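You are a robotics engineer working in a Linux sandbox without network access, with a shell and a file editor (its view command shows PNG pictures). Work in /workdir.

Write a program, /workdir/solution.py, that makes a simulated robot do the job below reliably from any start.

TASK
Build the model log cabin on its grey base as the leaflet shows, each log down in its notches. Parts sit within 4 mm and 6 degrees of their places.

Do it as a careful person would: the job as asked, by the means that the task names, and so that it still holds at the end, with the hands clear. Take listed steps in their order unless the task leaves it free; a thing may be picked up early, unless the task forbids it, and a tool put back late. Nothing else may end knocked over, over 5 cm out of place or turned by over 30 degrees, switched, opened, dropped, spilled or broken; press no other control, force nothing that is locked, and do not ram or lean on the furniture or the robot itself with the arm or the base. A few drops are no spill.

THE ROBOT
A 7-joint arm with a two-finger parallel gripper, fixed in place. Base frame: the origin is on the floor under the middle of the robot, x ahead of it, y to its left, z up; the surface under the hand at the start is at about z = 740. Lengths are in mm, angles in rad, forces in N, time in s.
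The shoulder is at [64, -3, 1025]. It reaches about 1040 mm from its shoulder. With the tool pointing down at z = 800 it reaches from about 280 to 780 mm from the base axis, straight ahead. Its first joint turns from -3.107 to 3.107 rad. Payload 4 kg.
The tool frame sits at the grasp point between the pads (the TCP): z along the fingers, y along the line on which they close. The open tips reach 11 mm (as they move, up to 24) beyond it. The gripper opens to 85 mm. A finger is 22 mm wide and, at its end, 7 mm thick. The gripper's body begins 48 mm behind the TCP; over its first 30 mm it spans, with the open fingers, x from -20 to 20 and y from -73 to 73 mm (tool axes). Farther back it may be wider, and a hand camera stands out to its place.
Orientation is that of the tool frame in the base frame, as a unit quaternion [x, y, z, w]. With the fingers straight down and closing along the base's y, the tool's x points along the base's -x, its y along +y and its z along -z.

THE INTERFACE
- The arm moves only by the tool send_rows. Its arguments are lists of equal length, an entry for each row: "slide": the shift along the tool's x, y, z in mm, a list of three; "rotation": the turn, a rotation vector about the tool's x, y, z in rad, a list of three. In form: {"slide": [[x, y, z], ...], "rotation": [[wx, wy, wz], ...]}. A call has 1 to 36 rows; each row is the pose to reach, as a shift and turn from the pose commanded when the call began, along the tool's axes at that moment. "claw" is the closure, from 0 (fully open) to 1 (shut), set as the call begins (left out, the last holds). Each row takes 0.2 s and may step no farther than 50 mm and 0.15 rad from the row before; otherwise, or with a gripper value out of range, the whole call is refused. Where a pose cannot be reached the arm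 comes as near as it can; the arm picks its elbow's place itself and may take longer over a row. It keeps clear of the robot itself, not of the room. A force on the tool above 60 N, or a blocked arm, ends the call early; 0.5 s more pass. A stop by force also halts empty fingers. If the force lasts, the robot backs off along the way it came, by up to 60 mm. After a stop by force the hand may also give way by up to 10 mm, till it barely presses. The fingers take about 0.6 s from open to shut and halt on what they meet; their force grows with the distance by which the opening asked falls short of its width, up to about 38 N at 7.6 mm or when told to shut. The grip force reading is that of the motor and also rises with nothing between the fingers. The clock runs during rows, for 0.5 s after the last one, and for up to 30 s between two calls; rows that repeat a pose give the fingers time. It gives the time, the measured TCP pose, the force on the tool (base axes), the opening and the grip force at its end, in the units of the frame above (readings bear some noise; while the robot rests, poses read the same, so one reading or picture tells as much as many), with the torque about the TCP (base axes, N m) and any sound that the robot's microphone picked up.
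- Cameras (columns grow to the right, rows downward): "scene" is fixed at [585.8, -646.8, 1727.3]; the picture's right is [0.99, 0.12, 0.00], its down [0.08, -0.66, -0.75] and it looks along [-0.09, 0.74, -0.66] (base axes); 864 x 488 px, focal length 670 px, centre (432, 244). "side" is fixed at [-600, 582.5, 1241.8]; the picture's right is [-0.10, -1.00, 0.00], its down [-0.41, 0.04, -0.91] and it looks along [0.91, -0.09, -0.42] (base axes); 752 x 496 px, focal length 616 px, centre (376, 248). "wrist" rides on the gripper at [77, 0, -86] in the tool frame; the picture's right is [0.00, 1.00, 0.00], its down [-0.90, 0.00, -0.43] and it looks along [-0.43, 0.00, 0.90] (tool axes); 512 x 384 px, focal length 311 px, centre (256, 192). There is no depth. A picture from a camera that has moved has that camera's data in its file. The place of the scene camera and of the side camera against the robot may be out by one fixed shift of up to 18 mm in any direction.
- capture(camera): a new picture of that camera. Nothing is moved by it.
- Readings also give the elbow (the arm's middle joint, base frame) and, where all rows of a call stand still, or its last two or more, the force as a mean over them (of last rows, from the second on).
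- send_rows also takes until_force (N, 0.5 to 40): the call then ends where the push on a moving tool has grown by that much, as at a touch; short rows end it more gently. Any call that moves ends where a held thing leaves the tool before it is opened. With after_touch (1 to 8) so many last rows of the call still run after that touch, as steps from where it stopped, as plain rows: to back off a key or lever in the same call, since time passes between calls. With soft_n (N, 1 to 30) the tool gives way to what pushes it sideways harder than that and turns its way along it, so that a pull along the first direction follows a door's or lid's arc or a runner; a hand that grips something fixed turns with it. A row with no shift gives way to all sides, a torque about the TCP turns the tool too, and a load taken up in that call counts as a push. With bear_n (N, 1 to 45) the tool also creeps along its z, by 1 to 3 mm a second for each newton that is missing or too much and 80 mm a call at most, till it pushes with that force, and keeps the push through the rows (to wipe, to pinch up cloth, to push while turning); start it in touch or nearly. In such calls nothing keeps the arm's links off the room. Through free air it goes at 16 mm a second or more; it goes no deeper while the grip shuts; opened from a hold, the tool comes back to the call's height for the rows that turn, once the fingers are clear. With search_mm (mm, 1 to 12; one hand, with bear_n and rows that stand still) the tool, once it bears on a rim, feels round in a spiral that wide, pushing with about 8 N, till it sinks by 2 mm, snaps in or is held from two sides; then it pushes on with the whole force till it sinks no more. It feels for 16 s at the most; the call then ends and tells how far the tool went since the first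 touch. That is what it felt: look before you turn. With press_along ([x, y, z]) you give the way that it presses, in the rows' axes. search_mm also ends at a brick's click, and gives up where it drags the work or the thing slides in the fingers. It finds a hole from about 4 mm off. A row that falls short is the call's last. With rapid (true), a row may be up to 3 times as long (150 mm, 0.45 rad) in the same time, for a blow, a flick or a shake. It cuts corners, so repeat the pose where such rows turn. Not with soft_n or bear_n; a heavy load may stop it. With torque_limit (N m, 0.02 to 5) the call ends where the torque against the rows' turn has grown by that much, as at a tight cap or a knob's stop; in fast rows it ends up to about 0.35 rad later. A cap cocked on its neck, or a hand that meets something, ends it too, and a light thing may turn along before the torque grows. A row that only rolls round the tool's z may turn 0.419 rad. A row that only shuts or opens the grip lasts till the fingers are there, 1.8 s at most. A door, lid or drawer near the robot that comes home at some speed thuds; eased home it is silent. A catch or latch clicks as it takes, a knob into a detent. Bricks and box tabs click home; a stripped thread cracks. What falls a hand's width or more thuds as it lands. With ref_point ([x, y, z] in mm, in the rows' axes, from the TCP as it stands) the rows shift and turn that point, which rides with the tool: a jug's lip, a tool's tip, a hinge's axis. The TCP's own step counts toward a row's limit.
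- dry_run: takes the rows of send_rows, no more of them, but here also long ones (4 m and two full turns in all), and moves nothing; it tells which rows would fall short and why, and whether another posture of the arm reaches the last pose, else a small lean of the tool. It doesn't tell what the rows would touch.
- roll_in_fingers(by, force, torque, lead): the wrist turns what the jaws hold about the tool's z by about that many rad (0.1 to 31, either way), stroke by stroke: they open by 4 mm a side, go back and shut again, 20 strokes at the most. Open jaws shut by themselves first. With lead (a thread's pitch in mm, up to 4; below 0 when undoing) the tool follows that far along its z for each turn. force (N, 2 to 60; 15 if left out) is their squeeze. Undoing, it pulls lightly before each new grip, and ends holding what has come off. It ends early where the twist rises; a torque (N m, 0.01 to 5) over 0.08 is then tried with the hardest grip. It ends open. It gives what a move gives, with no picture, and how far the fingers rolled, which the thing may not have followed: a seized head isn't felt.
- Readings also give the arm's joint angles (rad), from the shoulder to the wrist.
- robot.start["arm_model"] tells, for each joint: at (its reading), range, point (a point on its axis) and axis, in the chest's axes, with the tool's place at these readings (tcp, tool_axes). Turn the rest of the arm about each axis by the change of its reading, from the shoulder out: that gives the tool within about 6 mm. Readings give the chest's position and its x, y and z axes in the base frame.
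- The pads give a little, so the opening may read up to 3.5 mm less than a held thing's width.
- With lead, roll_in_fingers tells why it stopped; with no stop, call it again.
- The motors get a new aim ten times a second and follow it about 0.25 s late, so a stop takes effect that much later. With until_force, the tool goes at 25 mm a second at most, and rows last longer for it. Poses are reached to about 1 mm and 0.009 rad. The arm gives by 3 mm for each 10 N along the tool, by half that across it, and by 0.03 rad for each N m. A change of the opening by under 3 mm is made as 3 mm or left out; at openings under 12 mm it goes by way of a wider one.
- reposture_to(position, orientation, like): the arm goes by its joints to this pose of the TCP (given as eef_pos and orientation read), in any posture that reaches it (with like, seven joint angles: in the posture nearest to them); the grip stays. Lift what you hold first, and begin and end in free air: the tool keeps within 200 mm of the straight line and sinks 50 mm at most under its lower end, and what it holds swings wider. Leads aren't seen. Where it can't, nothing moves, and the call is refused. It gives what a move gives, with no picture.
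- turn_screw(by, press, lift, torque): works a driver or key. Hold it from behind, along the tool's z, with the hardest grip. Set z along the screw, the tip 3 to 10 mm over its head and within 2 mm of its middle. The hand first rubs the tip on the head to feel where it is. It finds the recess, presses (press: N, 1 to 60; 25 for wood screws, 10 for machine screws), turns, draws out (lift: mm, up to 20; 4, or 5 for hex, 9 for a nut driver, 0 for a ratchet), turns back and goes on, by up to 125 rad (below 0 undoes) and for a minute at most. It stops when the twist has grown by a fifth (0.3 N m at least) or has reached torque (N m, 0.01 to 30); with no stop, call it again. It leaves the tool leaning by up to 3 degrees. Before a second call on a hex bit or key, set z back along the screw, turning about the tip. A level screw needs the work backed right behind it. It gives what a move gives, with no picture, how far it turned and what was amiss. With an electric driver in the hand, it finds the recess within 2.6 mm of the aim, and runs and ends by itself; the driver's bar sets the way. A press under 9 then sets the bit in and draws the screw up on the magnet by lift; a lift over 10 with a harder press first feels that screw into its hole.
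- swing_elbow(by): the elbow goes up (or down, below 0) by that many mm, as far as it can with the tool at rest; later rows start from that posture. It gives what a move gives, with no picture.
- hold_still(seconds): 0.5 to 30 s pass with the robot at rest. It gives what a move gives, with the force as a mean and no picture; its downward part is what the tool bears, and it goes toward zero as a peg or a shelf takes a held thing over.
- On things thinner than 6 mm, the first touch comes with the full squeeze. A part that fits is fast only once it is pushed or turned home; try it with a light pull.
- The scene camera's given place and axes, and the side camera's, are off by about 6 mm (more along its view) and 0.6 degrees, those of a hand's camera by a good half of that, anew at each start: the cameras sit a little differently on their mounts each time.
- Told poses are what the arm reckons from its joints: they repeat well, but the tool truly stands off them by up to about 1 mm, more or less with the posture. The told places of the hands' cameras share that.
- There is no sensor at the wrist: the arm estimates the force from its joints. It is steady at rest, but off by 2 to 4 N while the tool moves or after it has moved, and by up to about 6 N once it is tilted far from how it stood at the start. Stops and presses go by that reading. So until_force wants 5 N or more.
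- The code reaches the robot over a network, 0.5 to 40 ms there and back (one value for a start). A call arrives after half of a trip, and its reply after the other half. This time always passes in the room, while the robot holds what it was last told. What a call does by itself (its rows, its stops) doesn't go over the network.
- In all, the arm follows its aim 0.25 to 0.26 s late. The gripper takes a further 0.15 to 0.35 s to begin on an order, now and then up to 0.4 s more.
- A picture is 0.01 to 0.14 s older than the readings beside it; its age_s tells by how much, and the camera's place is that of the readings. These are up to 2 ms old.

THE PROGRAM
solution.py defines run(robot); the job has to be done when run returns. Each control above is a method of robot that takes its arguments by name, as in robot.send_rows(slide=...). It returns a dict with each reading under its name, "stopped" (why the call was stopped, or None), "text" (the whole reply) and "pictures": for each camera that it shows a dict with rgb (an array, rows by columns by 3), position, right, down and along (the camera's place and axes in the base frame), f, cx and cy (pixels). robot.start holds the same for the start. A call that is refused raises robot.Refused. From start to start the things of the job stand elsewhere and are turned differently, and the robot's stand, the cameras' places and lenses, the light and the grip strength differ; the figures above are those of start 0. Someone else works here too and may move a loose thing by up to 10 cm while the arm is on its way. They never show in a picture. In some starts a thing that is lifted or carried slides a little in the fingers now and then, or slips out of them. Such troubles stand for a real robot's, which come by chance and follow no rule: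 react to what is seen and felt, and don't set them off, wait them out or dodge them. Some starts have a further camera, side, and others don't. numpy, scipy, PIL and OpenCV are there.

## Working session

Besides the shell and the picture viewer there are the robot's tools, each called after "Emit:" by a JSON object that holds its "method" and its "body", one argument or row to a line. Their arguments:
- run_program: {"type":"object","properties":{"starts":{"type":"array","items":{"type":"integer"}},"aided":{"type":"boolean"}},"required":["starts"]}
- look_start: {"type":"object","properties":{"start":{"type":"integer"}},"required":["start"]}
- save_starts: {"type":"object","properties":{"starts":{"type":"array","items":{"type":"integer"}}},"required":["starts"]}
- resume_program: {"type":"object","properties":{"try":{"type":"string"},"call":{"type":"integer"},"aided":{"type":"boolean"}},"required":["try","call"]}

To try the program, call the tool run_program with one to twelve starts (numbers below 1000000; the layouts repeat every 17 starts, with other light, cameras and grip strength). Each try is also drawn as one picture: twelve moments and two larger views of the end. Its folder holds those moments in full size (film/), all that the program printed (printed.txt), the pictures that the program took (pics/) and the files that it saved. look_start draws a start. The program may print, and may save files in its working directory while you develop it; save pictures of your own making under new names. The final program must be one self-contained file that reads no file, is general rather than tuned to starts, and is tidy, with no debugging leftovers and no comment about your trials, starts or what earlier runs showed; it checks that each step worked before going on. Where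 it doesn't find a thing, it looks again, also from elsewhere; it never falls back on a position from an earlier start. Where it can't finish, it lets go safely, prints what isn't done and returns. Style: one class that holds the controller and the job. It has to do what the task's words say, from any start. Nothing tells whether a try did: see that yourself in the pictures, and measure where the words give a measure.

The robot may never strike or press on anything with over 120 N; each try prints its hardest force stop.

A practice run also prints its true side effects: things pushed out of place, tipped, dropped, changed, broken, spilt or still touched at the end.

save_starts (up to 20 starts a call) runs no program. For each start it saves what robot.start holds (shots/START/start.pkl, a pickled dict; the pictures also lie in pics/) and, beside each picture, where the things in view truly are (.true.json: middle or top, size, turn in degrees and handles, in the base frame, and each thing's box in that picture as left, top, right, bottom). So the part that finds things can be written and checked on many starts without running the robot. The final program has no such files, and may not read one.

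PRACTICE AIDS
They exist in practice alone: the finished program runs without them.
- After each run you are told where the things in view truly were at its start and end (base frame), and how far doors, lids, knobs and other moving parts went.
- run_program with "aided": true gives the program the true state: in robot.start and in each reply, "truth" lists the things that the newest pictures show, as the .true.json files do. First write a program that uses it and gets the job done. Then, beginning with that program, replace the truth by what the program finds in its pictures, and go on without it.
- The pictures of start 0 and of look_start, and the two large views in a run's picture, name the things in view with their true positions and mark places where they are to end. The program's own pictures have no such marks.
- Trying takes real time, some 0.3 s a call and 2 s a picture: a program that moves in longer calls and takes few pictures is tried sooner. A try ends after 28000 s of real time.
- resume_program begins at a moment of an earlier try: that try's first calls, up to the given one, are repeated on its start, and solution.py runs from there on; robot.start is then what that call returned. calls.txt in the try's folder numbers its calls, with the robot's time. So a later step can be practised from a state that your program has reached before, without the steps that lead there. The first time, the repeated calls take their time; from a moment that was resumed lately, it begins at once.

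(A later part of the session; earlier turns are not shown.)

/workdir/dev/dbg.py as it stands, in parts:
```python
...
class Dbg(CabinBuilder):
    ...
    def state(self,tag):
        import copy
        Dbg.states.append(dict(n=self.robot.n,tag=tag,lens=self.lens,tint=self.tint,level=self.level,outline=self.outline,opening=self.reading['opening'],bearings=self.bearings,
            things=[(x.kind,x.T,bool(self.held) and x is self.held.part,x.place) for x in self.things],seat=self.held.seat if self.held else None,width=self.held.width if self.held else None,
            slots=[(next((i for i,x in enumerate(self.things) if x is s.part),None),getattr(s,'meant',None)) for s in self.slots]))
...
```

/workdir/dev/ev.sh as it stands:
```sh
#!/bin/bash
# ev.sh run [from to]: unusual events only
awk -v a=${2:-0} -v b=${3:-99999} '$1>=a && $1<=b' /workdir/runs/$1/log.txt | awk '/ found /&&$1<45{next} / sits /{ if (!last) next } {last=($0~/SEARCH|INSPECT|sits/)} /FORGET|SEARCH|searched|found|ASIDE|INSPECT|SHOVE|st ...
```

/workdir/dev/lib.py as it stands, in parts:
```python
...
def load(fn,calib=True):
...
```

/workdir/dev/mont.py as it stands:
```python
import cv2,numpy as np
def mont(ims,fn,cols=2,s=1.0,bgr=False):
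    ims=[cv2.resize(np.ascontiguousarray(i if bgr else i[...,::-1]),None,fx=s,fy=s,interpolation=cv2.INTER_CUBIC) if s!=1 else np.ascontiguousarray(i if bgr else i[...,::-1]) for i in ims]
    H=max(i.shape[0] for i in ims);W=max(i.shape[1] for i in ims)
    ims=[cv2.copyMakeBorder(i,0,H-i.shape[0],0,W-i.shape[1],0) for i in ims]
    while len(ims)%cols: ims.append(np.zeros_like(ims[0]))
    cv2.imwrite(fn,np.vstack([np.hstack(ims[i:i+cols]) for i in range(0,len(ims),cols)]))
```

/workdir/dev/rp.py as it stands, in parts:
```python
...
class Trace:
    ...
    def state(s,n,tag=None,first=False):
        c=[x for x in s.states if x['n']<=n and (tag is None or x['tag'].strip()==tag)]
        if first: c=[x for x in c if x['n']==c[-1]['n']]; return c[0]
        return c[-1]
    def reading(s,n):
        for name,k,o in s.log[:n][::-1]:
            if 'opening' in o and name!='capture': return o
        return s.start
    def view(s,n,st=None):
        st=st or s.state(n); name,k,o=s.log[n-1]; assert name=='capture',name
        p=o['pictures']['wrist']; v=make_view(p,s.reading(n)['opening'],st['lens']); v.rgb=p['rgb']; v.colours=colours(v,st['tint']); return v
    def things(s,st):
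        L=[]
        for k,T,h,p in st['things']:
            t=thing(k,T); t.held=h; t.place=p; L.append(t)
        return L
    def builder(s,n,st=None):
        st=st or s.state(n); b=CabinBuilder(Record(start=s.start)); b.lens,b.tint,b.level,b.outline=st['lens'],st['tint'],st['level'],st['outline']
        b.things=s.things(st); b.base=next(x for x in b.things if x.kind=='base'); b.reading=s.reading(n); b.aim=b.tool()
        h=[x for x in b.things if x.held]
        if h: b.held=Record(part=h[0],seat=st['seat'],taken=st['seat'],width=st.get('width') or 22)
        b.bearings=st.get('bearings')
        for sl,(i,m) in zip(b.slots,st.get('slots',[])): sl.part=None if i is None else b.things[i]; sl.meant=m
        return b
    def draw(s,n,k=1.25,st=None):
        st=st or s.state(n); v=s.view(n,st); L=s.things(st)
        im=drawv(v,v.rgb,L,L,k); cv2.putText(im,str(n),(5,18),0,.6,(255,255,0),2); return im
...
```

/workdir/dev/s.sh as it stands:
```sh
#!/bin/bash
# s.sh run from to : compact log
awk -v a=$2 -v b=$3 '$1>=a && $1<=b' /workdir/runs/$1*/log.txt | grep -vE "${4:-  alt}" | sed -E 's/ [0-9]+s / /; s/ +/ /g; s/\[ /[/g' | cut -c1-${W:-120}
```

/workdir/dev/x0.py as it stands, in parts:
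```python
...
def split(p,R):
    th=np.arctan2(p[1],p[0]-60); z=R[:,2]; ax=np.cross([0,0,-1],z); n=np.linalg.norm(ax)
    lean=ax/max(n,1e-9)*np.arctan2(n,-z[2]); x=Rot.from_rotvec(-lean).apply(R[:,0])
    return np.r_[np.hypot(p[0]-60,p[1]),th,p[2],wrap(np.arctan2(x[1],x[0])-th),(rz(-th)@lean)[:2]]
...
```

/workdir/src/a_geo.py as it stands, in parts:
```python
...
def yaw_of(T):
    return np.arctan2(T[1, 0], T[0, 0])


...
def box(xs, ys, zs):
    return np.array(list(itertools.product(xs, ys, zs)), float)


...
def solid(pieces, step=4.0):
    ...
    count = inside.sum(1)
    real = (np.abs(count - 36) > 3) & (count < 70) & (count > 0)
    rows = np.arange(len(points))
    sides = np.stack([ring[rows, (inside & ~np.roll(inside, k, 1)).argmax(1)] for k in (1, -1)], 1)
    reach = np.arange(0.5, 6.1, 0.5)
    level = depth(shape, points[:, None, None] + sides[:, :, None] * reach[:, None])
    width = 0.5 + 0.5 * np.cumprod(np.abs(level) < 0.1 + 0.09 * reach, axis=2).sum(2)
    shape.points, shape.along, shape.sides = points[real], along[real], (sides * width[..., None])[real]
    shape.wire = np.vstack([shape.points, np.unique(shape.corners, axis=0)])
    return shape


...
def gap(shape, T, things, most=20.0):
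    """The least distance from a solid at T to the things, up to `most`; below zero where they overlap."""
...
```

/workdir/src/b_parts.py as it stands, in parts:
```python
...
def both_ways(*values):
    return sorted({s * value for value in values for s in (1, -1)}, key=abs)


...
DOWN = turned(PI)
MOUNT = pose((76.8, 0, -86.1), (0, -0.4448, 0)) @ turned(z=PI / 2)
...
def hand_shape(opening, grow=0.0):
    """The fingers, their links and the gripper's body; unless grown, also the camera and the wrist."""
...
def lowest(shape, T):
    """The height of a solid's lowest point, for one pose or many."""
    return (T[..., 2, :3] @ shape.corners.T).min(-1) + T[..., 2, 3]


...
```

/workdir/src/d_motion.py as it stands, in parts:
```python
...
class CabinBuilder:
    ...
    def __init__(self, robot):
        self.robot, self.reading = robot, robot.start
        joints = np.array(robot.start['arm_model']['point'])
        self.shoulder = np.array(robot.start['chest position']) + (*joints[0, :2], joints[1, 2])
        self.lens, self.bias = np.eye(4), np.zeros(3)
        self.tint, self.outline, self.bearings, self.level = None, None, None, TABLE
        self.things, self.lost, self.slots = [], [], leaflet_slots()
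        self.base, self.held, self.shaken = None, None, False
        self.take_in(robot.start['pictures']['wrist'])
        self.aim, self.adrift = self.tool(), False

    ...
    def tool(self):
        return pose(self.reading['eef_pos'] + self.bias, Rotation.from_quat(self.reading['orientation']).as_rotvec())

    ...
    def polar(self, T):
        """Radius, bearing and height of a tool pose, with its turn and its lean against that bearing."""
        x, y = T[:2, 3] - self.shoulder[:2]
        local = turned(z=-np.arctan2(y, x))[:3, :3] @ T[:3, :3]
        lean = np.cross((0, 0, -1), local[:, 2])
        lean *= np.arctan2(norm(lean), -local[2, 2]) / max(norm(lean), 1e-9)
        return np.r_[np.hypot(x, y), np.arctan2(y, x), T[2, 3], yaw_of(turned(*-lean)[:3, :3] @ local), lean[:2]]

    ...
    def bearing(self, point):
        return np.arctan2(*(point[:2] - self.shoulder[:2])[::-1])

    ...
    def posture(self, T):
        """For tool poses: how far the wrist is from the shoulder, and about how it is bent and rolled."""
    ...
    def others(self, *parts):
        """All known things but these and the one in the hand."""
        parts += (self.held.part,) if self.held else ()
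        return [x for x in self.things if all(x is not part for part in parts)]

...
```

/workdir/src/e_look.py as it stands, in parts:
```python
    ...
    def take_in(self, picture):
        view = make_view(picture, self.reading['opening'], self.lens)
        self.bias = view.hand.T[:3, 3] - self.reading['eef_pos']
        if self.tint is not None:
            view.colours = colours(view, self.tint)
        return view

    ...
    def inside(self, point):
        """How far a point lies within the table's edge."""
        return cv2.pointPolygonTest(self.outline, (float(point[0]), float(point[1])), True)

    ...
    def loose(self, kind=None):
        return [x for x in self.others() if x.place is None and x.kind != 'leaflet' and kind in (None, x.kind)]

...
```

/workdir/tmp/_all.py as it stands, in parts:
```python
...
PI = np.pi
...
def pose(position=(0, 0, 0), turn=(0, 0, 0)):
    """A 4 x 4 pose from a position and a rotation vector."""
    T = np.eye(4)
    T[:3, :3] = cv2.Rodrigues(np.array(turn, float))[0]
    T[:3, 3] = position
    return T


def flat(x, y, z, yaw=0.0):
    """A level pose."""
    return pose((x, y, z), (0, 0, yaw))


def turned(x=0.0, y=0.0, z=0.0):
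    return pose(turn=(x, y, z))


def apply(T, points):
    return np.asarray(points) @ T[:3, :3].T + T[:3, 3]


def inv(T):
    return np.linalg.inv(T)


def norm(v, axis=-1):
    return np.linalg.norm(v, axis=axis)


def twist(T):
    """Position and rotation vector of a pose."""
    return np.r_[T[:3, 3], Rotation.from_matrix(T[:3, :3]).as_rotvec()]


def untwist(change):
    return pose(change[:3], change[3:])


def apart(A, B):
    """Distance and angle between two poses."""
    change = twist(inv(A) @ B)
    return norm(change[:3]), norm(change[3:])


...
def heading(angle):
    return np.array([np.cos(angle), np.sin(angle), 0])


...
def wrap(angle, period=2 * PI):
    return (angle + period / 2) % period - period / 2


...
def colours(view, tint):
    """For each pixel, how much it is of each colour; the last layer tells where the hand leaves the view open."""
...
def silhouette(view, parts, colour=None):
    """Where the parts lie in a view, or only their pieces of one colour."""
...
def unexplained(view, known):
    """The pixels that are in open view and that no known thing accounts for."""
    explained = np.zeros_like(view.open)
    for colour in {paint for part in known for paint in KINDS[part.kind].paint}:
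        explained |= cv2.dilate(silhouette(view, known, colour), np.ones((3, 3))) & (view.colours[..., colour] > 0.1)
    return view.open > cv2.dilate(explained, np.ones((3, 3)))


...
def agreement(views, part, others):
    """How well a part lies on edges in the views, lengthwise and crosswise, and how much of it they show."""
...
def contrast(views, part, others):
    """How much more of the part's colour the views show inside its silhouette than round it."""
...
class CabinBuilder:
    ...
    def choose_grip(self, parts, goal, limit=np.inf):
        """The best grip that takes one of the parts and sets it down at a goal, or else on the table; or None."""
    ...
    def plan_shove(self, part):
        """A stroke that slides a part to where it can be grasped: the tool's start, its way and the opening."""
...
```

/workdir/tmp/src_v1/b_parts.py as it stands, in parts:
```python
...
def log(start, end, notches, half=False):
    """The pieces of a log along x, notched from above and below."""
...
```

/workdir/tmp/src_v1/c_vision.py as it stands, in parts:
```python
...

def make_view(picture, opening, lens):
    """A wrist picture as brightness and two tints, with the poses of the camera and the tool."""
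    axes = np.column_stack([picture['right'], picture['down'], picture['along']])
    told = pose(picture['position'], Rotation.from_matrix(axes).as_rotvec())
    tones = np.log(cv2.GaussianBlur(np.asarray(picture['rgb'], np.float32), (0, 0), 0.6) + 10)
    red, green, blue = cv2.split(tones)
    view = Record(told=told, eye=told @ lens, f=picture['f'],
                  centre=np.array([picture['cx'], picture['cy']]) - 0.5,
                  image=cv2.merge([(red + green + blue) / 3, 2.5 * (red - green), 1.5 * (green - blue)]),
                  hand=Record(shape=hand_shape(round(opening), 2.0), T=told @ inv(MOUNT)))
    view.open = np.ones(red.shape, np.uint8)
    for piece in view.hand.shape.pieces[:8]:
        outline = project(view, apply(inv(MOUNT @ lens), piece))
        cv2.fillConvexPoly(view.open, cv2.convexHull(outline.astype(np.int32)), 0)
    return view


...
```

```bash
cd /workdir/dev && cat lib.py | head -30; cat > t12.py <<'E'
from rp import *
t=Trace(sys.argv[1]); a,b=int(sys.argv[2]),int(sys.argv[3])
def P(o): return pose(o['eef_pos'],Rotation.from_quat(o['orientation']).as_rotvec())
cmd=P(t.start)
for n,(name,k,o) in enumerate(t.log,1):
    if name=='send_rows':
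        last=untwist(np.r_[k['slide'][-1],k['rotation'][-1]])
        cmd=cmd@last
        st=o['stopped']
        e=P(o)[:3,3]-cmd[:3,3]
        if a<=n<=b: print(n,len(k['slide']),round(norm(k['slide'][-1])),'t',o['t'],'e',e,'F',o['ft_force'],(st or '')[:20],'uf' if 'until_force' in k else '', o['text'][:0])
        if st: cmd=P(o)
    elif a<=n<=b and 'eef_pos' in o: print(n,'   cap t',o['t'],'e',P(o)[:3,3]-cmd[:3,3])
E
python t12.py 010_start9 196 216 | head -40; python t12.py 010_start9 248 283 | head -40
```

```text
import sys,pickle,time,json,glob; sys.path.insert(0,'/workdir/dev')
open('/workdir/tmp/_all.py','w').write(''.join(open(f).read() for f in sorted(glob.glob('/workdir/src/[a-y]_*.py'))))
exec(compile(open('/workdir/tmp/_all.py').read(),'/workdir/tmp/_all.py','exec'))
from mont import mont
np.set_printoptions(suppress=True,precision=2,linewidth=170)
def drawv(view,rgb,parts,others=None,k=2):
    im=cv2.resize(rgb,None,fx=k,fy=k,interpolation=cv2.INTER_CUBIC)
    im=np.clip(255*(im/230.)**.8,0,255).astype(np.uint8)
    for e in all_edges([view],parts,parts if others is None else others):
        r,w=nearest_edge(e,2)
        for u,t,rr,ww in zip(e.pixel,e.tangent,r,w):
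            p=(u+.5)*k-.5; cv2.line(im,tuple(np.round((p-t*k*.6)*16).astype(int)),tuple(np.round((p+t*k*.6)*16).astype(int)),(0,255,255) if abs(rr)<.9 and ww>.15 else (255,0,255),1,cv2.LINE_AA,4)
    return im
def truth(k):
    T={}
    for f in glob.glob(f'/workdir/shots/{k%17}/pics/*.true.json'):
        for t in json.load(open(f))['things']: T[(t['name'],tuple(t['centre']))]=t
    return list(T.values())
def load(fn,calib=True):
    pics,n,start=pickle.load(open(fn,'rb'))[:3]
    b=CabinBuilder(Record(start=start)); A=[make_view(p,o,np.eye(4)) for p,o in pics]
    for v,(p,o) in zip(A,pics): v.rgb=p['rgb']
    V=A[:n]; b.find_table(V); b.detect(V,('base','leaflet','roof')); close=A[n:n+5]
    for v in close: v.colours=colours(v,b.tint)
    b.base=b.things[0]
    useful = close + sorted(V, key=lambda view: norm(view.eye[:2, 3] - b.base.T[:2, 3]))[:5]
    for _ in range(3):
        b.lens=calibrate(useful,b.base,b.lens)
        for v in A: v.eye=v.told@b.lens
        if calib>1: print(twist(b.lens)*[1,1,1,1e3,1e3,1e3],b.base.T[:3,3],np.array([agreement([v],b.base,[])[0] for v in useful]))
196 5 8 t 351.7 e [-0.9  -1.16  0.4 ] F [-0.6, -0.9, 1.0]  uf 
198 2 0 t 353.2 e [-1.   -1.16  0.5 ] F [-0.6, -0.9, 1.1]   
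199 7 70 t 355.1 e [-0.62 -0.31  0.67] F [-0.7, -0.6, -1.0]   
201 23 578 t 361.7 e [-2.06 -1.    0.79] F [-0.8, -1.2, -0.8]   
203 2 15 t 362.7 e [-2.18 -1.1   0.81] F [-1.4, -1.4, 0.6]   
204 7 55 t 365.6 e [-1.86 -1.16  0.3 ] F [-1.2, -1.3, 0.9]  uf 
205 2 0 t 367.0 e [-1.76 -1.16  0.3 ] F [-1.3, -1.4, 1.0]   
206 3 35 t 368.1 e [-1.66 -0.86  0.8 ] F [-0.4, -0.4, -1.1]   
208 30 524 t 375.3 e [-1.16 -0.51  0.42] F [-0.7, -1.5, 0.5]   
210 5 22 t 377.2 e [ 0.7  -0.25  7.04] F [-2.1, -3.2, 10.9]   
212 7 18 t 379.1 e [ 2.11  1.23 21.44] F [-2.3, -1.3, 1.3] stopped in row 4: th uf 
214 4 5 t 380.5 e [1.74 1.3  3.93] F [-0.9, -0.3, 6.0]   
216 6 12 t 382.7 e [0.75 4.69 6.73] F [-1.0, 1.9, 9.9]  uf 
249 21 413 t 430.1 e [0.31 0.49 0.54] F [-0.3, -1.7, -0.8]   
251 2 15 t 431.2 e [-0.02  0.27  0.85] F [-0.3, -1.0, -0.8]   
252 7 55 t 434.2 e [-0.19  0.24  0.04] F [0.3, -0.7, -0.5]  uf 
253 2 0 t 435.5 e [0.51 2.34 9.74] F [-0.1, -0.8, 6.7]   
254 2 0 t 437.4 e [0.41 2.24 9.84] F [-0.7, 0.3, -1.8]   
255 3 70 t 438.6 e [-0.47  0.15  1.44] F [-1.2, -1.4, -1.3]   
256 11 87 t 442.0 e [ 0.64 -0.35  0.84] F [-1.1, -0.8, -0.1]   
258 11 87 t 444.9 e [ 0.25 -0.57  1.04] F [-1.1, -1.4, -0.7]   
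260 10 105 t 447.5 e [-0.17  0.05  1.18] F [-0.2, -1.2, -1.4]   
262 10 103 t 450.5 e [-0.12  0.16  0.91] F [-0.8, -1.9, -0.8]   
264 15 71 t 455.5 e [ 0.11 -0.06  0.7 ] F [-0.7, -0.6, -0.1]   
266 2 15 t 456.5 e [-0.14  0.02  0.5 ] F [-0.3, -1.2, -0.6]   
267 7 55 t 459.6 e [-0.47  1.21  5.8 ] F [-1.2, -1.0, 0.4] stopped in row 7: th uf 
268 2 0 t 460.5 e [-0.5  0.2  0.8] F [-1.4, -1.3, 0.2]   
269 3 64 t 461.6 e [-0.38 -0.1   0.91] F [-0.7, 0.7, 1.1]   
270 12 89 t 465.4 e [ 0.35 -0.46  0.81] F [-1.7, -1.4, -2.0]   
272 11 88 t 468.2 e [-0.13 -0.49  0.68] F [-0.4, -1.1, -1.2]   
274 10 106 t 470.8 e [-0.22 -0.96  1.08] F [0.8, -2.6, -1.4]   
276 10 106 t 474.6 e [-0.14 -0.88  1.17] F [0.6, -1.0, 0.8]   
278 16 154 t 483.9 e [0.25 0.04 0.78] F [-1.9, -1.0, -0.5]   
280 2 15 t 484.9 e [-0.62  0.38  0.89] F [-1.0, -1.7, 0.1]   
281 7 56 t 487.8 e [-0.21  1.4  11.03] F [-0.5, -0.5, -0.7] stopped in row 7: th uf 
282 2 0 t 488.8 e [ 0.1 -0.1 -0.4] F [-0.4, -0.5, -0.5]   
283 3 59 t 489.9 e [ 0.74 -0.08  0.33] F [-0.7, -1.0, -0.8]   
```

```bash
cd /workdir/dev && cat > t13.py <<'E'
from rp import *
def P(o): return pose(o['eef_pos'],Rotation.from_quat(o['orientation']).as_rotvec())
for run in sys.argv[1:]:
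    t=Trace(run); R=[]
    for n,(name,k,o) in enumerate(t.log,1):
        if name=='capture' and 'wrist' in o['pictures']:
            p=o['pictures']['wrist']; axes=np.column_stack([p['right'],p['down'],p['along']]); told=pose(p['position'],Rotation.from_matrix(axes).as_rotvec())
            h=told@inv(MOUNT); r=P(t.reading(n)); R.append(np.r_[n,h[:3,3]-r[:3,3],twist(inv(r)@h)*[1,1,1,1e3,1e3,1e3]])
    R=np.array(R); print(run,R[:,1:].mean(0),R[:,1:].std(0)); 
    if len(sys.argv)==2: print(R[(R[:,0]>195)&(R[:,0]<285)])
print(t.log[2][2].keys(), t.log[2][0])
E
python t13.py 010_start9; python t13.py 010_start0 010_start7 010_start8
```

```text
010_start9 [-1.44 -1.09 -5.03 -2.96  0.19  4.88  0.32 -0.58  0.25] [1.3  1.66 0.71 0.56 0.72 0.25 1.14 1.   0.87]
[[197.    -0.2   -1.31  -5.68  -2.93  -1.01   4.94  -0.71  -0.11   1.13]
 [200.    -0.22  -1.01  -5.86  -2.78  -0.84   5.2    1.49   0.45   1.35]
 [202.    -1.88  -2.74  -5.02  -3.33   0.01   5.02   0.47  -1.01  -1.17]
 [207.    -1.82  -3.11  -4.83  -3.59   0.27   4.83   1.27  -0.93  -1.41]
 [209.    -2.31   0.71  -4.67  -2.09   1.23   4.67  -1.34  -1.9   -0.11]
 [211.    -2.07   1.13  -4.92  -2.21   0.8    4.93  -1.17  -0.81  -1.01]
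 [213.    -2.05   0.89  -5.13  -2.28   0.97   5.01  -1.17  -0.44   0.91]
 [215.    -2.26   0.76  -4.96  -2.1    1.18   4.95  -1.87  -1.32  -0.46]
 [217.    -2.5    0.89  -5.06  -2.33   1.27   5.06  -0.07  -0.65   0.39]
 [219.    -2.28   0.75  -4.9   -2.13   1.2    4.87   0.72  -0.53   0.78]
 [221.    -2.28   1.18  -5.14  -2.49   0.92   5.09  -0.02  -2.36   0.61]
 [223.    -2.42   0.88  -5.02  -2.21   1.21   5.04  -1.38  -0.74   0.62]
 [225.    -2.34   1.05  -4.86  -2.31   1.04   4.88   0.24  -1.29   0.79]
 [227.    -1.84   0.94  -4.96  -1.85   0.77   4.99  -1.16  -0.24   1.07]
 [229.    -2.18   1.04  -5.14  -2.15   0.95   5.17   0.41  -1.29   0.97]
 [232.    -2.19   1.09  -5.38  -2.23   0.92   5.4   -0.85  -2.    -0.4 ]
 [234.    -2.27   0.84  -5.09  -2.21   1.02   5.08  -1.79  -0.95   1.14]
 [239.    -2.22   0.73  -5.16  -2.09   1.05   5.17   0.13  -0.17   1.36]
 [241.    -2.19   1.05  -4.88  -2.25   0.92   4.88  -1.96  -0.47  -0.66]
 [243.    -2.39   0.92  -4.9   -2.3    1.14   4.89   0.05  -1.05   0.72]
 [245.    -2.07   1.15  -4.79  -2.25   0.76   4.79  -1.96  -0.33   1.39]
 [248.    -2.35   1.1   -4.67  -2.4    1.     4.67  -1.59  -0.57  -0.24]
 [250.    -1.87  -2.27  -5.1   -3.34   0.4    4.83  -0.18  -0.18  -0.36]
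 [257.    -1.14  -2.9   -5.19  -3.52  -0.61   4.89   1.15  -0.7    0.02]
 [259.    -2.86  -0.44  -5.09  -3.33  -0.64   4.77   0.22   0.13   0.61]
 [261.    -0.23   0.14  -5.55  -3.25  -0.25   4.5    0.57  -0.95   0.09]
 [263.     1.26  -1.17  -5.33  -3.22  -0.63   4.54   1.77  -0.98  -0.34]
 [265.    -2.23  -2.47  -4.82  -3.34   0.16   4.81  -0.87  -0.57   0.18]
 [271.    -0.86  -2.51  -5.13  -3.06  -0.62   4.86   0.78  -0.45   0.27]
 [273.    -2.9   -0.88  -5.14  -3.52  -0.71   4.77   1.09   0.08   0.68]
 [275.    -0.37   0.44  -5.58  -3.04  -0.41   4.7    1.47  -0.81   1.17]
 [277.     1.39  -1.01  -5.22  -3.13  -0.58   4.48   1.13  -1.22   2.07]
 [279.    -2.28  -2.88  -4.89  -3.67   0.01   4.9    1.21  -0.95  -0.76]]
dict_keys(['stopped', 'text', 't', 'eef_pos', 'orientation', 'ft_force', 'ft_torque', 'opening', 'gripper_force', 'joint angles', 'elbow', "joints allow a turn about the tool's z of", 'chest position', 'chest axes', 'truth', 'pictures']) send_rows
010_start0 [-0.48 -0.38  0.05 -0.28 -0.13 -0.1  -0.2  -0.56 -1.14] [0.16 0.16 0.16 0.37 0.42 0.18 1.04 1.09 0.77]
010_start7 [ 0.8  -0.45  0.02  0.34  0.36  0.04 -0.95 -0.25 -0.18] [0.15 0.15 0.18 0.57 0.52 0.26 1.12 1.5  0.85]
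010_start8 [-0.02 -0.71 -1.21 -0.29  0.43  1.23  0.1   0.15 -0.21] [0.3  0.41 0.16 0.52 0.43 0.19 0.78 0.85 0.85]
dict_keys(['stopped', 'text', 't', 'eef_pos', 'orientation', 'ft_force', 'ft_torque', 'opening', 'gripper_force', 'joint angles', 'elbow', "joints allow a turn about the tool's z of", 'chest position', 'chest axes', 'truth', 'pictures']) send_rows
```

```bash
cd /workdir/dev && cat > t14.py <<'E'
from rp import *
def P(o): return pose(o['eef_pos'],Rotation.from_quat(o['orientation']).as_rotvec())
for f in sorted(glob.glob('/workdir/shots/*/start.pkl'),key=lambda s:int(s.split('/')[-2])):
    s=pickle.load(open(f,'rb')); p=s['pictures']['wrist']
    axes=np.column_stack([p['right'],p['down'],p['along']]); told=pose(p['position'],Rotation.from_matrix(axes).as_rotvec())
    print(f.split('/')[-2],round(p['f'],1),p['rgb'].shape[:2],twist(inv(P(s)@MOUNT)@told)*[1,1,1,1e3,1e3,1e3])
E
python t14.py; grep -h ' end ' ../runs/0{08,09,10}*/log.txt | cut -c1-120
```

```text
0 310.6 (384, 512) [-0.17 -0.41 -0.31 -0.6   0.66 -0.83]
1 310.6 (384, 512) [-0.5  -0.36  0.05  0.97  0.47 -0.69]
2 310.6 (384, 512) [ 0.4  -0.63 -0.14  0.55 -1.9   1.36]
3 310.6 (384, 512) [-0.5   0.63  0.3  -0.24 -0.69  1.9 ]
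4 310.6 (384, 512) [ 0.47  0.76  0.08  0.3  -0.02 -1.99]
5 310.6 (384, 512) [ 0.75  0.32  0.26 -0.56  1.1  -1.69]
6 310.6 (384, 512) [ 0.64 -0.72 -0.41  1.4   0.76 -2.04]
7 310.6 (384, 512) [-0.26  0.59  0.39 -0.24 -2.78 -1.21]
8 310.6 (384, 512) [-0.8  -0.11  1.39  0.07  0.4   0.25]
9 310.6 (384, 512) [-0.6  -0.26  5.42  1.46 -0.5   0.1 ]
10 310.6 (384, 512) [ 0.55 -0.36  0.05  0.07  0.51 -1.21]
11 310.6 (384, 512) [ 1.1  -0.18 -0.09  1.41  1.33  1.36]
12 310.6 (384, 512) [-0.4   0.36  0.17  0.52 -0.43  1.84]
13 310.6 (384, 512) [-0.77 -0.05 -0.13  0.52  2.51  0.34]
14 310.6 (384, 512) [-0.13 -0.9  -0.27  0.44 -1.42  0.17]
15 310.6 (384, 512) [ 0.57  0.41  0.14 -2.33 -0.01 -2.61]
16 310.6 (384, 512) [ 0.1   0.81  0.39  1.55 -1.37 -0.27]
313 352s end [-0.6  -1.47 -3.42  6.01  3.37 -5.27] 738.97 510.9
185 216s end [-0.3   2.21 -6.33 -3.55  2.81 -2.91] 739.45 293.5
477 502s end [ 0.96 -1.56  3.5  -3.85  5.83 -1.72] 739.61 703.5
446 464s end [-4.06 -0.29  2.33  1.57 -1.37 -4.13] 739.9 706.7
399 499s end [-0.39 -1.03 -3.92  6.82  2.24 -6.53] 739.2 603.5
413 523s end [-0.79  2.16 -6.4  -3.94  4.72 -1.81] 739.58 589.2
389 487s end [-1.84 -3.1   5.28  1.38  3.62 -0.49] 739.41 588.0
120 323s end [ 2.26  1.35  7.18 -8.76 -3.1   2.14] 739.42 229.5
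440 583s end [ 0.13  3.    2.34 -8.46  5.96 -1.62] 739.77 652.3
382 439s end [-0.51 -2.26 -6.18 -3.8  -0.47  3.11] 738.08 524.4
114 197s end [ 1.55 -3.67 -9.71 -1.07  5.14  7.55] 738.77 167.1
681 869s end [ -1.59   0.76 -13.77  -7.13  -1.67   1.86] 738.55 830.0
333 459s end [-0.59 -1.62 -3.21  5.72  3.38 -6.03] 738.7 568.3 ['roof']
364 496s end [-0.65 -3.07 -5.84 -5.36 -0.24  2.63] 737.77 619.1 []
341 548s end [ 1.43 -3.58 -9.8  -1.32  5.4   7.03] 738.88 680.8 ['long log']
492 678s end [ -1.6    1.09 -14.23  -6.65  -1.8    3.33] 739.01 870.1 []
```

Emit:
{"method": "save_starts", "body": {
  "starts": [17,18,19,20,21,22,23,24,25,26,27,28,29,30,31,32,33,34,35,36]
}}

```text
shots/17: start.pkl, pics/000_scene.true.json, pics/000_wrist.true.json, pics/000_side.true.json
shots/18: start.pkl, pics/000_scene.true.json, pics/000_wrist.true.json, pics/000_side.true.json
shots/19: start.pkl, pics/000_scene.true.json, pics/000_wrist.true.json, pics/000_side.true.json
shots/20: start.pkl, pics/000_scene.true.json, pics/000_wrist.true.json, pics/000_side.true.json
shots/21: start.pkl, pics/000_scene.true.json, pics/000_wrist.true.json, pics/000_side.true.json
shots/22: start.pkl, pics/000_scene.true.json, pics/000_wrist.true.json, pics/000_side.true.json
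shots/23: start.pkl, pics/000_scene.true.json, pics/000_wrist.true.json, pics/000_side.true.json
shots/24: start.pkl, pics/000_scene.true.json, pics/000_wrist.true.json, pics/000_side.true.json
shots/25: start.pkl, pics/000_scene.true.json, pics/000_wrist.true.json, pics/000_side.true.json
shots/26: start.pkl, pics/000_scene.true.json, pics/000_wrist.true.json, pics/000_side.true.json
shots/27: start.pkl, pics/000_scene.true.json, pics/000_wrist.true.json, pics/000_side.true.json
shots/28: start.pkl, pics/000_scene.true.json, pics/000_wrist.true.json, pics/000_side.true.json
shots/29: start.pkl, pics/000_scene.true.json, pics/000_wrist.true.json, pics/000_side.true.json
shots/30: start.pkl, pics/000_scene.true.json, pics/000_wrist.true.json, pics/000_side.true.json
shots/31: start.pkl, pics/000_scene.true.json, pics/000_wrist.true.json, pics/000_side.true.json
shots/32: start.pkl, pics/000_scene.true.json, pics/000_wrist.true.json, pics/000_side.true.json
shots/33: start.pkl, pics/000_scene.true.json, pics/000_wrist.true.json, pics/000_side.true.json
shots/34: start.pkl, pics/000_scene.true.json, pics/000_wrist.true.json, pics/000_side.true.json
shots/35: start.pkl, pics/000_scene.true.json, pics/000_wrist.true.json, pics/000_side.true.json
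shots/36: start.pkl, pics/000_scene.true.json, pics/000_wrist.true.json, pics/000_side.true.json
```

```bash
cd /workdir && W=170 dev/s.sh 010_start8 196 232 | head -40
```

```text
197 send None err [-0.67 0.39 0.75 0.11 -0.03 -0.28] F [0.0, -0.3, 2.5] open 22.0
199 held 0.49 [0. 0.07 -0.06 -0.06 -0. 0. ]
201 held 0.49 [-0. 0.09 0. -0.04 0. 0. ]
201 cabin [-0.27 0.01 0.36 0. -0.01 -0.01] 0.46 291.41
203 held 0.53 [-0.01 0.09 0.01 -0.04 0. -0.01]
203 cabin [0.2 0.01 0.25 0.01 -0.01 0.05] 0.48 247.36
205 held 0.46 [-0.01 0.07 -0. -0.04 -0. -0.03]
205 down 0.0 0.0 -0.05 0.01 0.16
208 cabin [0. 0.09 0.44 -0.02 -0. -0.08] 0.48 399.05
208 sits short log 0.51 [0.26 -0.07 -0.04 -0.2 -0.09 0.05] 0.13
208 grip long log True 0.27 0.0 32
210 confirm long log False [421.85 -150.26 750. ] [0. -0. 0. 0. -0. -0.] 0.11
210 FORGET long log [421.85 -150.26 750. ]
218 SEARCH 4 ['long log']
218 cabin [-0.87 0.13 0.38 -0.03 -0.01 -0.08] 0.5 839.81
218 sits long log 0.23 [-0.37 0.74 0.39 -0.08 -0.81 1.1 ] 1.76
218 found long log 0.49 [421.96 -150.93 750.85] [-0. 0.01 1. ]
218 searched []
218 grip long log True 0.27 0.0 32
220 confirm long log False [421.96 -150.93 750.85] [0. 0. 0. 0. 0. 0.] 0.11
220 FORGET long log [421.96 -150.93 750.85]
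228 SEARCH 4 ['long log']
228 cabin [-0.39 0.37 0.67 -0.01 -0.03 0. ] 0.5 833.69
228 sits long log 0.22 [0.65 0.9 0.57 -1.57 -0.64 0.83] 1.94
228 found long log 0.48 [422.46 -150.55 751.39] [-0. -0.01 1. ]
228 searched []
228 grip long log True 0.27 0.0 32
230 confirm long log False [422.46 -150.55 751.39] [0. -0. 0. 0. -0. -0.] 0.11
230 FORGET long log [422.46 -150.55 751.39]
```

```bash
cd /workdir/dev && python t14.py | tail -20; cat > t15.py <<'E'
from rp import *
t=Trace('010_start8'); st=t.state(210,first=True); v=t.view(210,st); L=t.things(st)
p=min([x for x in L if x.kind=='long log'],key=lambda x:norm(x.T[:2,3]-(422,-150)))
o=[x for x in L if x is not p]
print(agreement([v],p,o),contrast([v],p,o),st['tint'])
im=t.draw(210,1.3,st); c=cv2.resize((v.colours[...,[0,3,5]]*255).astype(np.uint8),im.shape[1::-1])
cv2.imwrite('/workdir/tmp/o.png',np.hstack([im,c])[...,::-1])
E
python t15.py
```

```text
17 310.6 (384, 512) [ 0.7   0.18 -0.14  0.29 -1.39  0.53]
18 310.6 (384, 512) [ 0.9   0.54  0.03 -0.47  2.25  0.5 ]
19 310.6 (384, 512) [-0.06 -1.04  1.78 -0.37 -3.12  0.07]
20 310.6 (384, 512) [-0.8   0.14  0.18 -0.11  1.13 -0.58]
21 310.6 (384, 512) [ 0.9  -0.23 -0.06  0.86  1.21  0.7 ]
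22 310.6 (384, 512) [ 0.75  0.09 -0.02  0.64  0.59 -0.81]
23 310.6 (384, 512) [ 0.35 -0.28 -0.58 -0.11 -0.68  0.53]
24 310.6 (384, 512) [ 0.7  -0.18 -0.31  0.52  1.02  0.87]
25 310.6 (384, 512) [-0.05  0.51  0.63  0.44  0.48  0.84]
26 310.6 (384, 512) [ 0.8  -0.67 -0.21 -1.36  1.66  0.79]
27 310.6 (384, 512) [-0.85 -0.58 -0.17 -0.11  0.19 -0.22]
28 310.6 (384, 512) [ 0.6   0.76  0.42 -0.03 -1.09  0.69]
29 310.6 (384, 512) [ 0.4   0.27  0.13  0.61  0.42 -0.  ]
30 310.6 (384, 512) [ 0.6  -0.18 -0.15  0.24 -0.09  0.88]
31 310.6 (384, 512) [-0.44 -0.37 -0.3   0.87  1.36  0.8 ]
32 310.6 (384, 512) [-0.7   0.23  0.22 -1.94  0.4  -0.59]
33 310.6 (384, 512) [-1.    0.23  0.22 -0.11 -0.09  0.19]
34 310.6 (384, 512) [ 0.1   0.9   0.21  0.2   2.28 -0.8 ]
35 310.6 (384, 512) [-0.7  -0.67 -0.15 -0.59 -2.17 -0.81]
36 310.6 (384, 512) [ 0.6   0.18  0.09 -1.14  0.47  1.62]
(np.float64(0.5346891499163996), np.float64(229.41602662537645)) 0.21018521119657652 [0.31 0.41]
```

View /workdir/tmp/o.png

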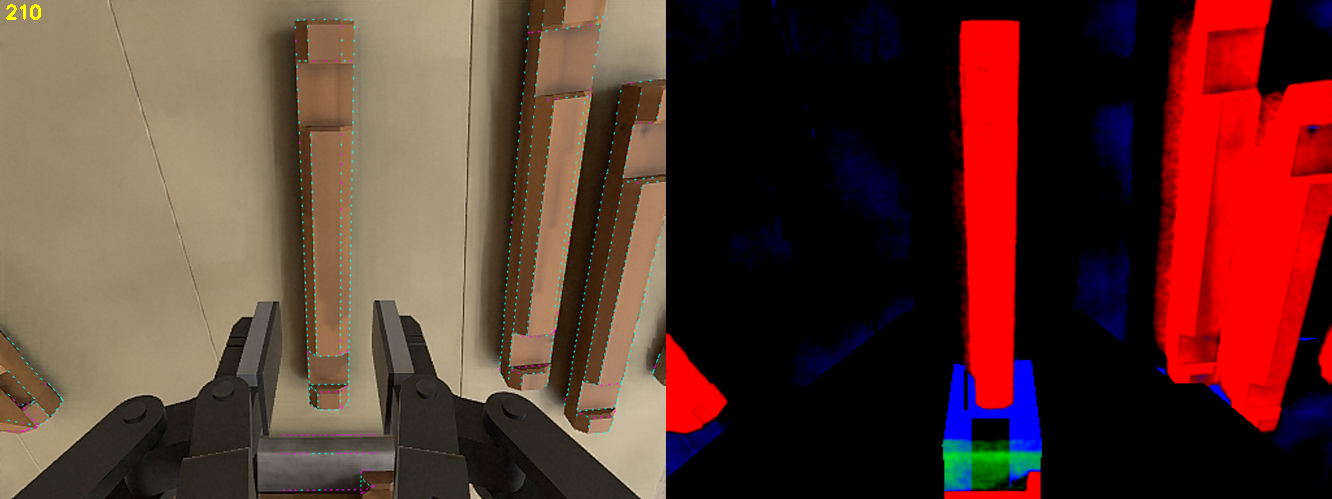

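```bash
cd /workdir/dev && cat >> t15.py <<'E'
for x in o:
    m=silhouette(v,[x])
    if m.sum(): print(x.kind,m.sum(),apply(inv(v.eye),x.T[:3,3]))
near = [x for x in o if norm(x.T[:2, 3] - p.T[:2, 3]) < p.shape.radius + x.shape.radius + 50]
u=unexplained(v,near); m=silhouette(v,[p]); cv2.imwrite('/workdir/tmp/o.png',np.dstack([u*255,m*255,silhouette(v,near)*255]).astype(np.uint8))
E
python t15.py
```

```text
(np.float64(0.5346891499163996), np.float64(229.41602662537645)) 0.21018521119657652 [0.31 0.41]
base 11089 [-18.57 223.49 315.39]
gable 2237 [-200.81   36.15  212.15]
long log 11943 [144.94  17.77 206.77]
long log 11554 [ -2.58  -0.86 196.42]
beam 222 [194.3   -8.73 200.21]
chimney 324 [190.95 189.33 279.34]
cross log 1164 [-18.69 171.07 262.59]
short log 252 [ 28.89 185.53 257.77]
long log 247 [-66.36 238.81 282.35]
```

```bash
cd /workdir && python - <<'E'
import re
def sub(f,a,b,n=1):
    s=open(f).read(); assert s.count(a)>=1,(f,a); open(f,'w').write(s.replace(a,b))
sub('src/a_geo.py',"shape.wire = np.vstack([shape.points, np.unique(shape.corners, axis=0)])","shape.wire = np.vstack([shape.points, np.unique(shape.corners, axis=0), [piece.mean(0) for piece in pieces]])")
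sub('src/c_vision.py','''def make_view(picture, opening, lens):
    """A wrist picture as brightness and two tints, with the poses of the camera and the tool."""
    axes = np.column_stack([picture['right'], picture['down'], picture['along']])
    told = pose(picture['position'], Rotation.from_matrix(axes).as_rotvec())
''','''def told_pose(picture):
    axes = np.column_stack([picture['right'], picture['down'], picture['along']])
    return pose(picture['position'], Rotation.from_matrix(axes).as_rotvec())


def make_view(picture, opening, mount, lens):
    """A wrist picture as brightness and two tints, with the poses of the camera and the tool."""
    told = told_pose(picture) @ mount
''')
sub('src/d_motion.py','''        self.take_in(robot.start['pictures']['wrist'])
''','''        picture = robot.start['pictures']['wrist']
        self.mount = pose((0, 0, (inv(told_pose(picture)) @ self.tool() @ MOUNT)[2, 3]))
        self.take_in(picture)
''')
sub('src/e_look.py',"make_view(picture, self.reading['opening'], self.lens)","make_view(picture, self.reading['opening'], self.mount, self.lens)")
sub('dev/rp.py',"make_view(p,s.reading(n)['opening'],st['lens'])","make_view(p,s.reading(n)['opening'],st.get('mount',np.eye(4)),st['lens'])")
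sub('dev/dbg.py',"lens=self.lens,","lens=self.lens,mount=self.mount,")
E
cd dev; ./ev.sh 010_start0 | tail -5; cat > t16.py <<'E'
from rp import *
t=Trace(sys.argv[1]); b=t.builder(9999)
r=b.loose('roof')[0]; print(r.T[:3,3],yaw_of(r.T),b.bearing(r.T[:3,3]),b.polar(r.T@DOWN)[0]); print([(x.kind,x.T[:2,3].round(),round(gap(r.shape,r.T,[x],200))) for x in b.others(r) if x.place is None or x.kind=='base'],[round(b.inside(c)) for c in apply(r.T,box((-104,104),(-85,85),(0,)))])
im=np.zeros((600,600,3),np.uint8); f=lambda p:np.c_[p[:,0]*.5+20,450-p[:,1]*.5].astype(np.int32)
cv2.polylines(im,[f(b.outline)],True,(255,255,255))
for x in b.things:
    for pc in x.shape.pieces: cv2.polylines(im,[cv2.convexHull(f(apply(x.T,pc)))],True,(0,255,255))
cv2.circle(im,tuple(f(b.shoulder[None])[0].tolist()),5,(0,0,255)); cv2.imwrite('/workdir/tmp/o.png',im)
t0=time.time(); print(b.plan_shove(r),time.time()-t0)
E
python t16.py 010_start0
```

```text
332 grip roof False None None None
332 SHOVE
333 end [-0.59 -1.62 -3.21 5.72 3.38 -6.03] 738.7 568.3 ['roof']
[351.39 857.07 738.93] 2.9488065048862255 1.243215676543631 905.308548631123
[('base', array([453., 522.]), 65), ('leaflet', array([674., 552.]), 94), ('chimney', array([289., 654.]), 79)] [37, 199, 59, 228]
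None 0.8579161167144775
```

View /workdir/tmp/o.png

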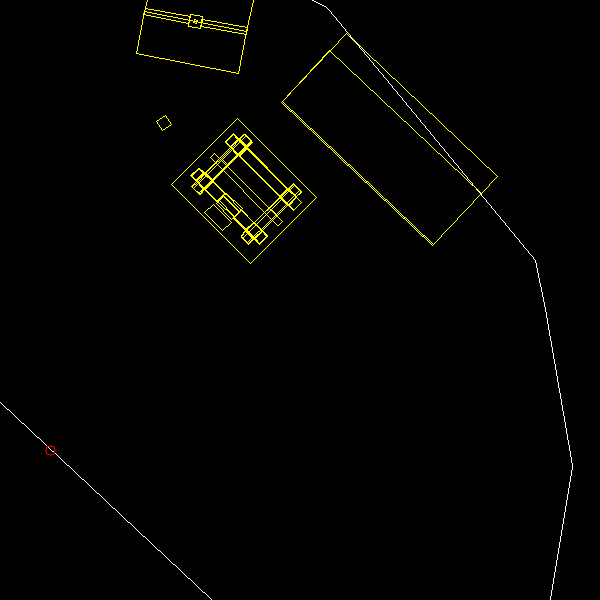

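```bash
cd /workdir && W=170 dev/s.sh 009_start0 325 400 "cabin|held" | head -30; grep -n "def shove\|def drag\|def draw_in\|def fetch" -A32 tmp/src_v1/*.py | cut -d- -f3- | head -70
```

```text
325 alt 0.38 0.49 [1.62 0.16 -1.22 0.31 -0.09 -0.07]
326 send None err [0.33 0.29 -1.73 0.36 -0.18 0.22] F [-1.0, -2.3, 5.1] open 12.1 
327 alt 0.5 0.48 [-2.03 -0.14 1.43 -0.3 -0.13 0.02]
327 down -1.1 0.0 2.19 2.5
330 seated gable 0.36 [-0.93 0.18 0.06 -1.74 0.06 -0.31] 0.46
330 grip gable 0.72 0.0 0.39 24
334 send None err [-0.26 0.3 1.43 0.02 0.08 0.17] F [-1.4, -3.4, 0.0] open 24.6 
335 send None err [-0.13 0.16 0.93 0.02 0.07 0.14] F [-2.1, -3.8, -0.1] open 12.1 
337 alt 0.42 0.5 [-0.22 0.05 -1.76 -0.78 1.44 0.02]
339 alt 0.45 0.46 [-0.11 0.03 -0.44 -0.52 0.34 0.07]
341 alt 0.43 0.44 [0.06 0.01 0.17 -0.56 -0.05 0.06]
342 send None err [0.07 0.11 0.33 -0.27 0. 0.13] F [-1.1, -2.3, -1.3] open 12.1 
343 alt 0.43 0.46 [0.24 -0.02 0.3 -0.63 1.3 0.08]
343 down 0.0 0.0 0.04 0.14
346 seated gable 0.5 [0.2 0.97 0.68 -1.78 0.07 -0.2 ] 1.11
346 grip beam 0.24 0.0 -0.0 22
350 send None err [-0.52 0.09 0.19 0.13 0.19 0.07] F [-1.5, -0.6, 1.4] open 21.1 
351 send None err [-0.44 0.08 0.26 0.11 0.17 0.06] F [-1.5, -0.6, 1.4] open 12.1 
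353 alt 0.65 0.66 [0.15 -0.05 -1.5 0.08 -1.09 0.05]
355 alt 0.59 0.59 [0.24 -0.11 -1.55 -0.13 -1.82 0.08]
357 alt 0.59 0.58 [0.2 -0.1 -1.35 -0.16 -1.56 0.07]
358 send None err [0.65 0.72 -0.07 -0.21 0.15 -0.11] F [0.6, -1.5, 1.4] open 12.1 
359 alt 0.58 0.6 [0.26 -0.01 0.31 -0.16 -2.54 0.1 ]
359 down 0.0 0.0 0.58 0.66
362 seated beam 0.63 [0.1 -0.32 0.06 0.22 -0.08 0.23] 0.22
362 grip roof 5.34 0.6 -0.0 24
366 send None err [-1.39 0.79 0.39 -0.23 0.1 -0.08] F [-0.1, -3.1, -0.3] open 25.0 
367 send fell short err [0.18 -4.1 -4.16 0.4 0.11 -0.19] F [-1.4, -2.2, 2.5] open 0.0 [1.257, 1.3, 0.079, 0.449, -0.202, 0.794, -1.349]
369 send fell short err [-0.43 4.01 4.72 -0.52 -0.33 0.07] F [-2.3, -2.1, 1.3] open 24.2 [1.25, 1.107, 0.058, 0.733, -0.202, 0.728, -1.318]
369 grip roof 5.31 0.6 -0.0 24
```

```bash
cd /workdir/dev && cat > t17.py <<'E'
from rp import *
t=Trace(sys.argv[1]); self=t.builder(9999); part=self.loose('roof')[0]
others, start, bearing = self.others(part), part.T, self.bearing(part.T[:3, 3])
corners, tight = apply(start, part.shape.corners), min(gap(part.shape, start, others), 4) - 1
angles = [bearing + PI + off for off in both_ways(0, 0.4)] + [yaw_of(start) + k * PI / 2 for k in range(4)]
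for length, angle in itertools.product((40,70, 120), angles):
    way = heading(angle); track = [flat(*(way * s)) for s in range(0, length + 1, 10)]
    ins=min(map(self.inside, corners + way * length)); g=min(gap(part.shape, s @ start, others) for s in track)
    part.T = track[-1] @ start; e=self.choose_grip([part], None); part.T=start
    print(length,round(wrap(angle-bearing-PI),2),round(ins),round(g),e and (round(e.cost,2),round(apart(e.take,e.held)[1],2)))
way=heading(bearing+PI); angle=bearing+PI
for opening in (0,50):
  hand=hand_shape(opening)
  for height, lean, flip in itertools.product((55,60), (0.55, 0.7, 0.85), (0, PI)):
    T = flat(*start[:2, 3], 0, bearing) @ turned(y=-lean) @ turned(z=angle - bearing + flip) @ DOWN
    T = flat(0, 0, self.level + height - lowest(hand, T)) @ T
    while gap(hand, T, [part]) < 4 or (T[:3, 3] - start[:3, 3]) @ way > -15: T = flat(*(-2 * way)) @ T
    print(opening,height,lean,round(flip),np.array(self.posture(T)),(T[:3,3]-start[:3,3])@way)
E
python t17.py 010_start0
```

```text
40 0.0 76 20 None
40 0.4 70 20 None
40 -0.4 74 20 None
40 -1.44 43 20 None
40 0.13 75 20 None
40 1.71 25 20 None
40 -3.01 -3 20 None
70 0.0 106 20 (np.float64(3.38), np.float64(0.36))
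70 0.4 96 16 (np.float64(3.52), np.float64(0.36))
70 -0.4 102 20 (np.float64(3.54), np.float64(0.42))
70 -1.44 47 20 None
70 0.13 104 19 (np.float64(3.39), np.float64(0.36))
70 1.71 16 20 None
70 -3.01 -32 20 None
120 0.0 155 -5 (np.float64(2.15), np.float64(0.24))
120 0.4 138 -6 (np.float64(2.39), np.float64(0.24))
120 -0.4 148 5 (np.float64(2.45), np.float64(0.24))
120 -1.44 48 20 None
120 0.13 151 -4 (np.float64(2.17), np.float64(0.24))
120 1.71 1 0 None
120 -3.01 -82 20 None
0 55 0.55 0 [763.77   1.1    3.14] -18.00000000000008
0 55 0.55 3 [763.77   1.1    0.  ] -18.00000000000008
0 55 0.7 0 [722.57   0.7    3.14] -16.00000000000007
0 55 0.7 3 [722.57   0.7    0.  ] -16.00000000000007
0 55 0.85 0 [690.79   0.31   3.14] -18.00000000000008
0 55 0.85 3 [690.79   0.31   0.  ] -18.00000000000008
0 60 0.55 0 [762.18   1.1    3.14] -16.00000000000007
0 60 0.55 3 [762.18   1.1    0.  ] -16.00000000000007
0 60 0.7 0 [722.8    0.71   3.14] -16.00000000000007
0 60 0.7 3 [722.8    0.71   0.  ] -16.00000000000007
0 60 0.85 0 [688.79   0.31   3.14] -16.00000000000007
0 60 0.85 3 [688.79   0.31   0.  ] -16.00000000000007
50 55 0.55 0 [771.55   1.09   3.14] -26.000000000000117
50 55 0.55 3 [771.55   1.09   0.  ] -26.000000000000117
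50 55 0.7 0 [730.47   0.78   3.14] -24.00000000000011
50 55 0.7 3 [730.47   0.78   0.  ] -24.00000000000011
50 55 0.85 0 [698.81   0.35   3.14] -26.000000000000117
50 55 0.85 3 [698.81   0.35   0.  ] -26.000000000000117
50 60 0.55 0 [767.94   1.1    3.14] -22.0000000000001
50 60 0.55 3 [767.94   1.1    0.  ] -22.0000000000001
50 60 0.7 0 [726.68   0.74   3.14] -20.00000000000009
50 60 0.7 3 [726.68   0.74   0.  ] -20.00000000000009
50 60 0.85 0 [692.79   0.32   3.14] -20.00000000000009
50 60 0.85 3 [692.79   0.32   0.  ] -20.00000000000009
```

```bash
cd /workdir/dev && cat > t18.py <<'E'
from rp import *
def P(o): return pose(o['eef_pos'],Rotation.from_quat(o['orientation']).as_rotvec())
seen=0
for run in sys.argv[1:]:
  t=Trace(run); b=t.builder(9999); k0=0
  for n,(name,k,o) in enumerate(t.log,1):
    if name=='send_rows' and o['stopped'] and 'short' in o['stopped'] and k0<4:
        k0+=1; print(run,n,o['stopped'][:150],len(k['slide']),np.array(b.posture(P(o))),np.array(o['joint angles']),b.polar(P(o)))
print(t.start['arm_model']['range'])
E
python t18.py 010_start8 010_start7 010_start9 010_start0 | cut -c1-400
```

```text
[[-3.05433, 3.05433], [-2.19911, 2.19911], [-3.05433, 3.05433], [0.03491, 2.53073], [-3.05433, 3.05433], [-2.04204, 2.04204], [-3.05433, 3.05433]]
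```

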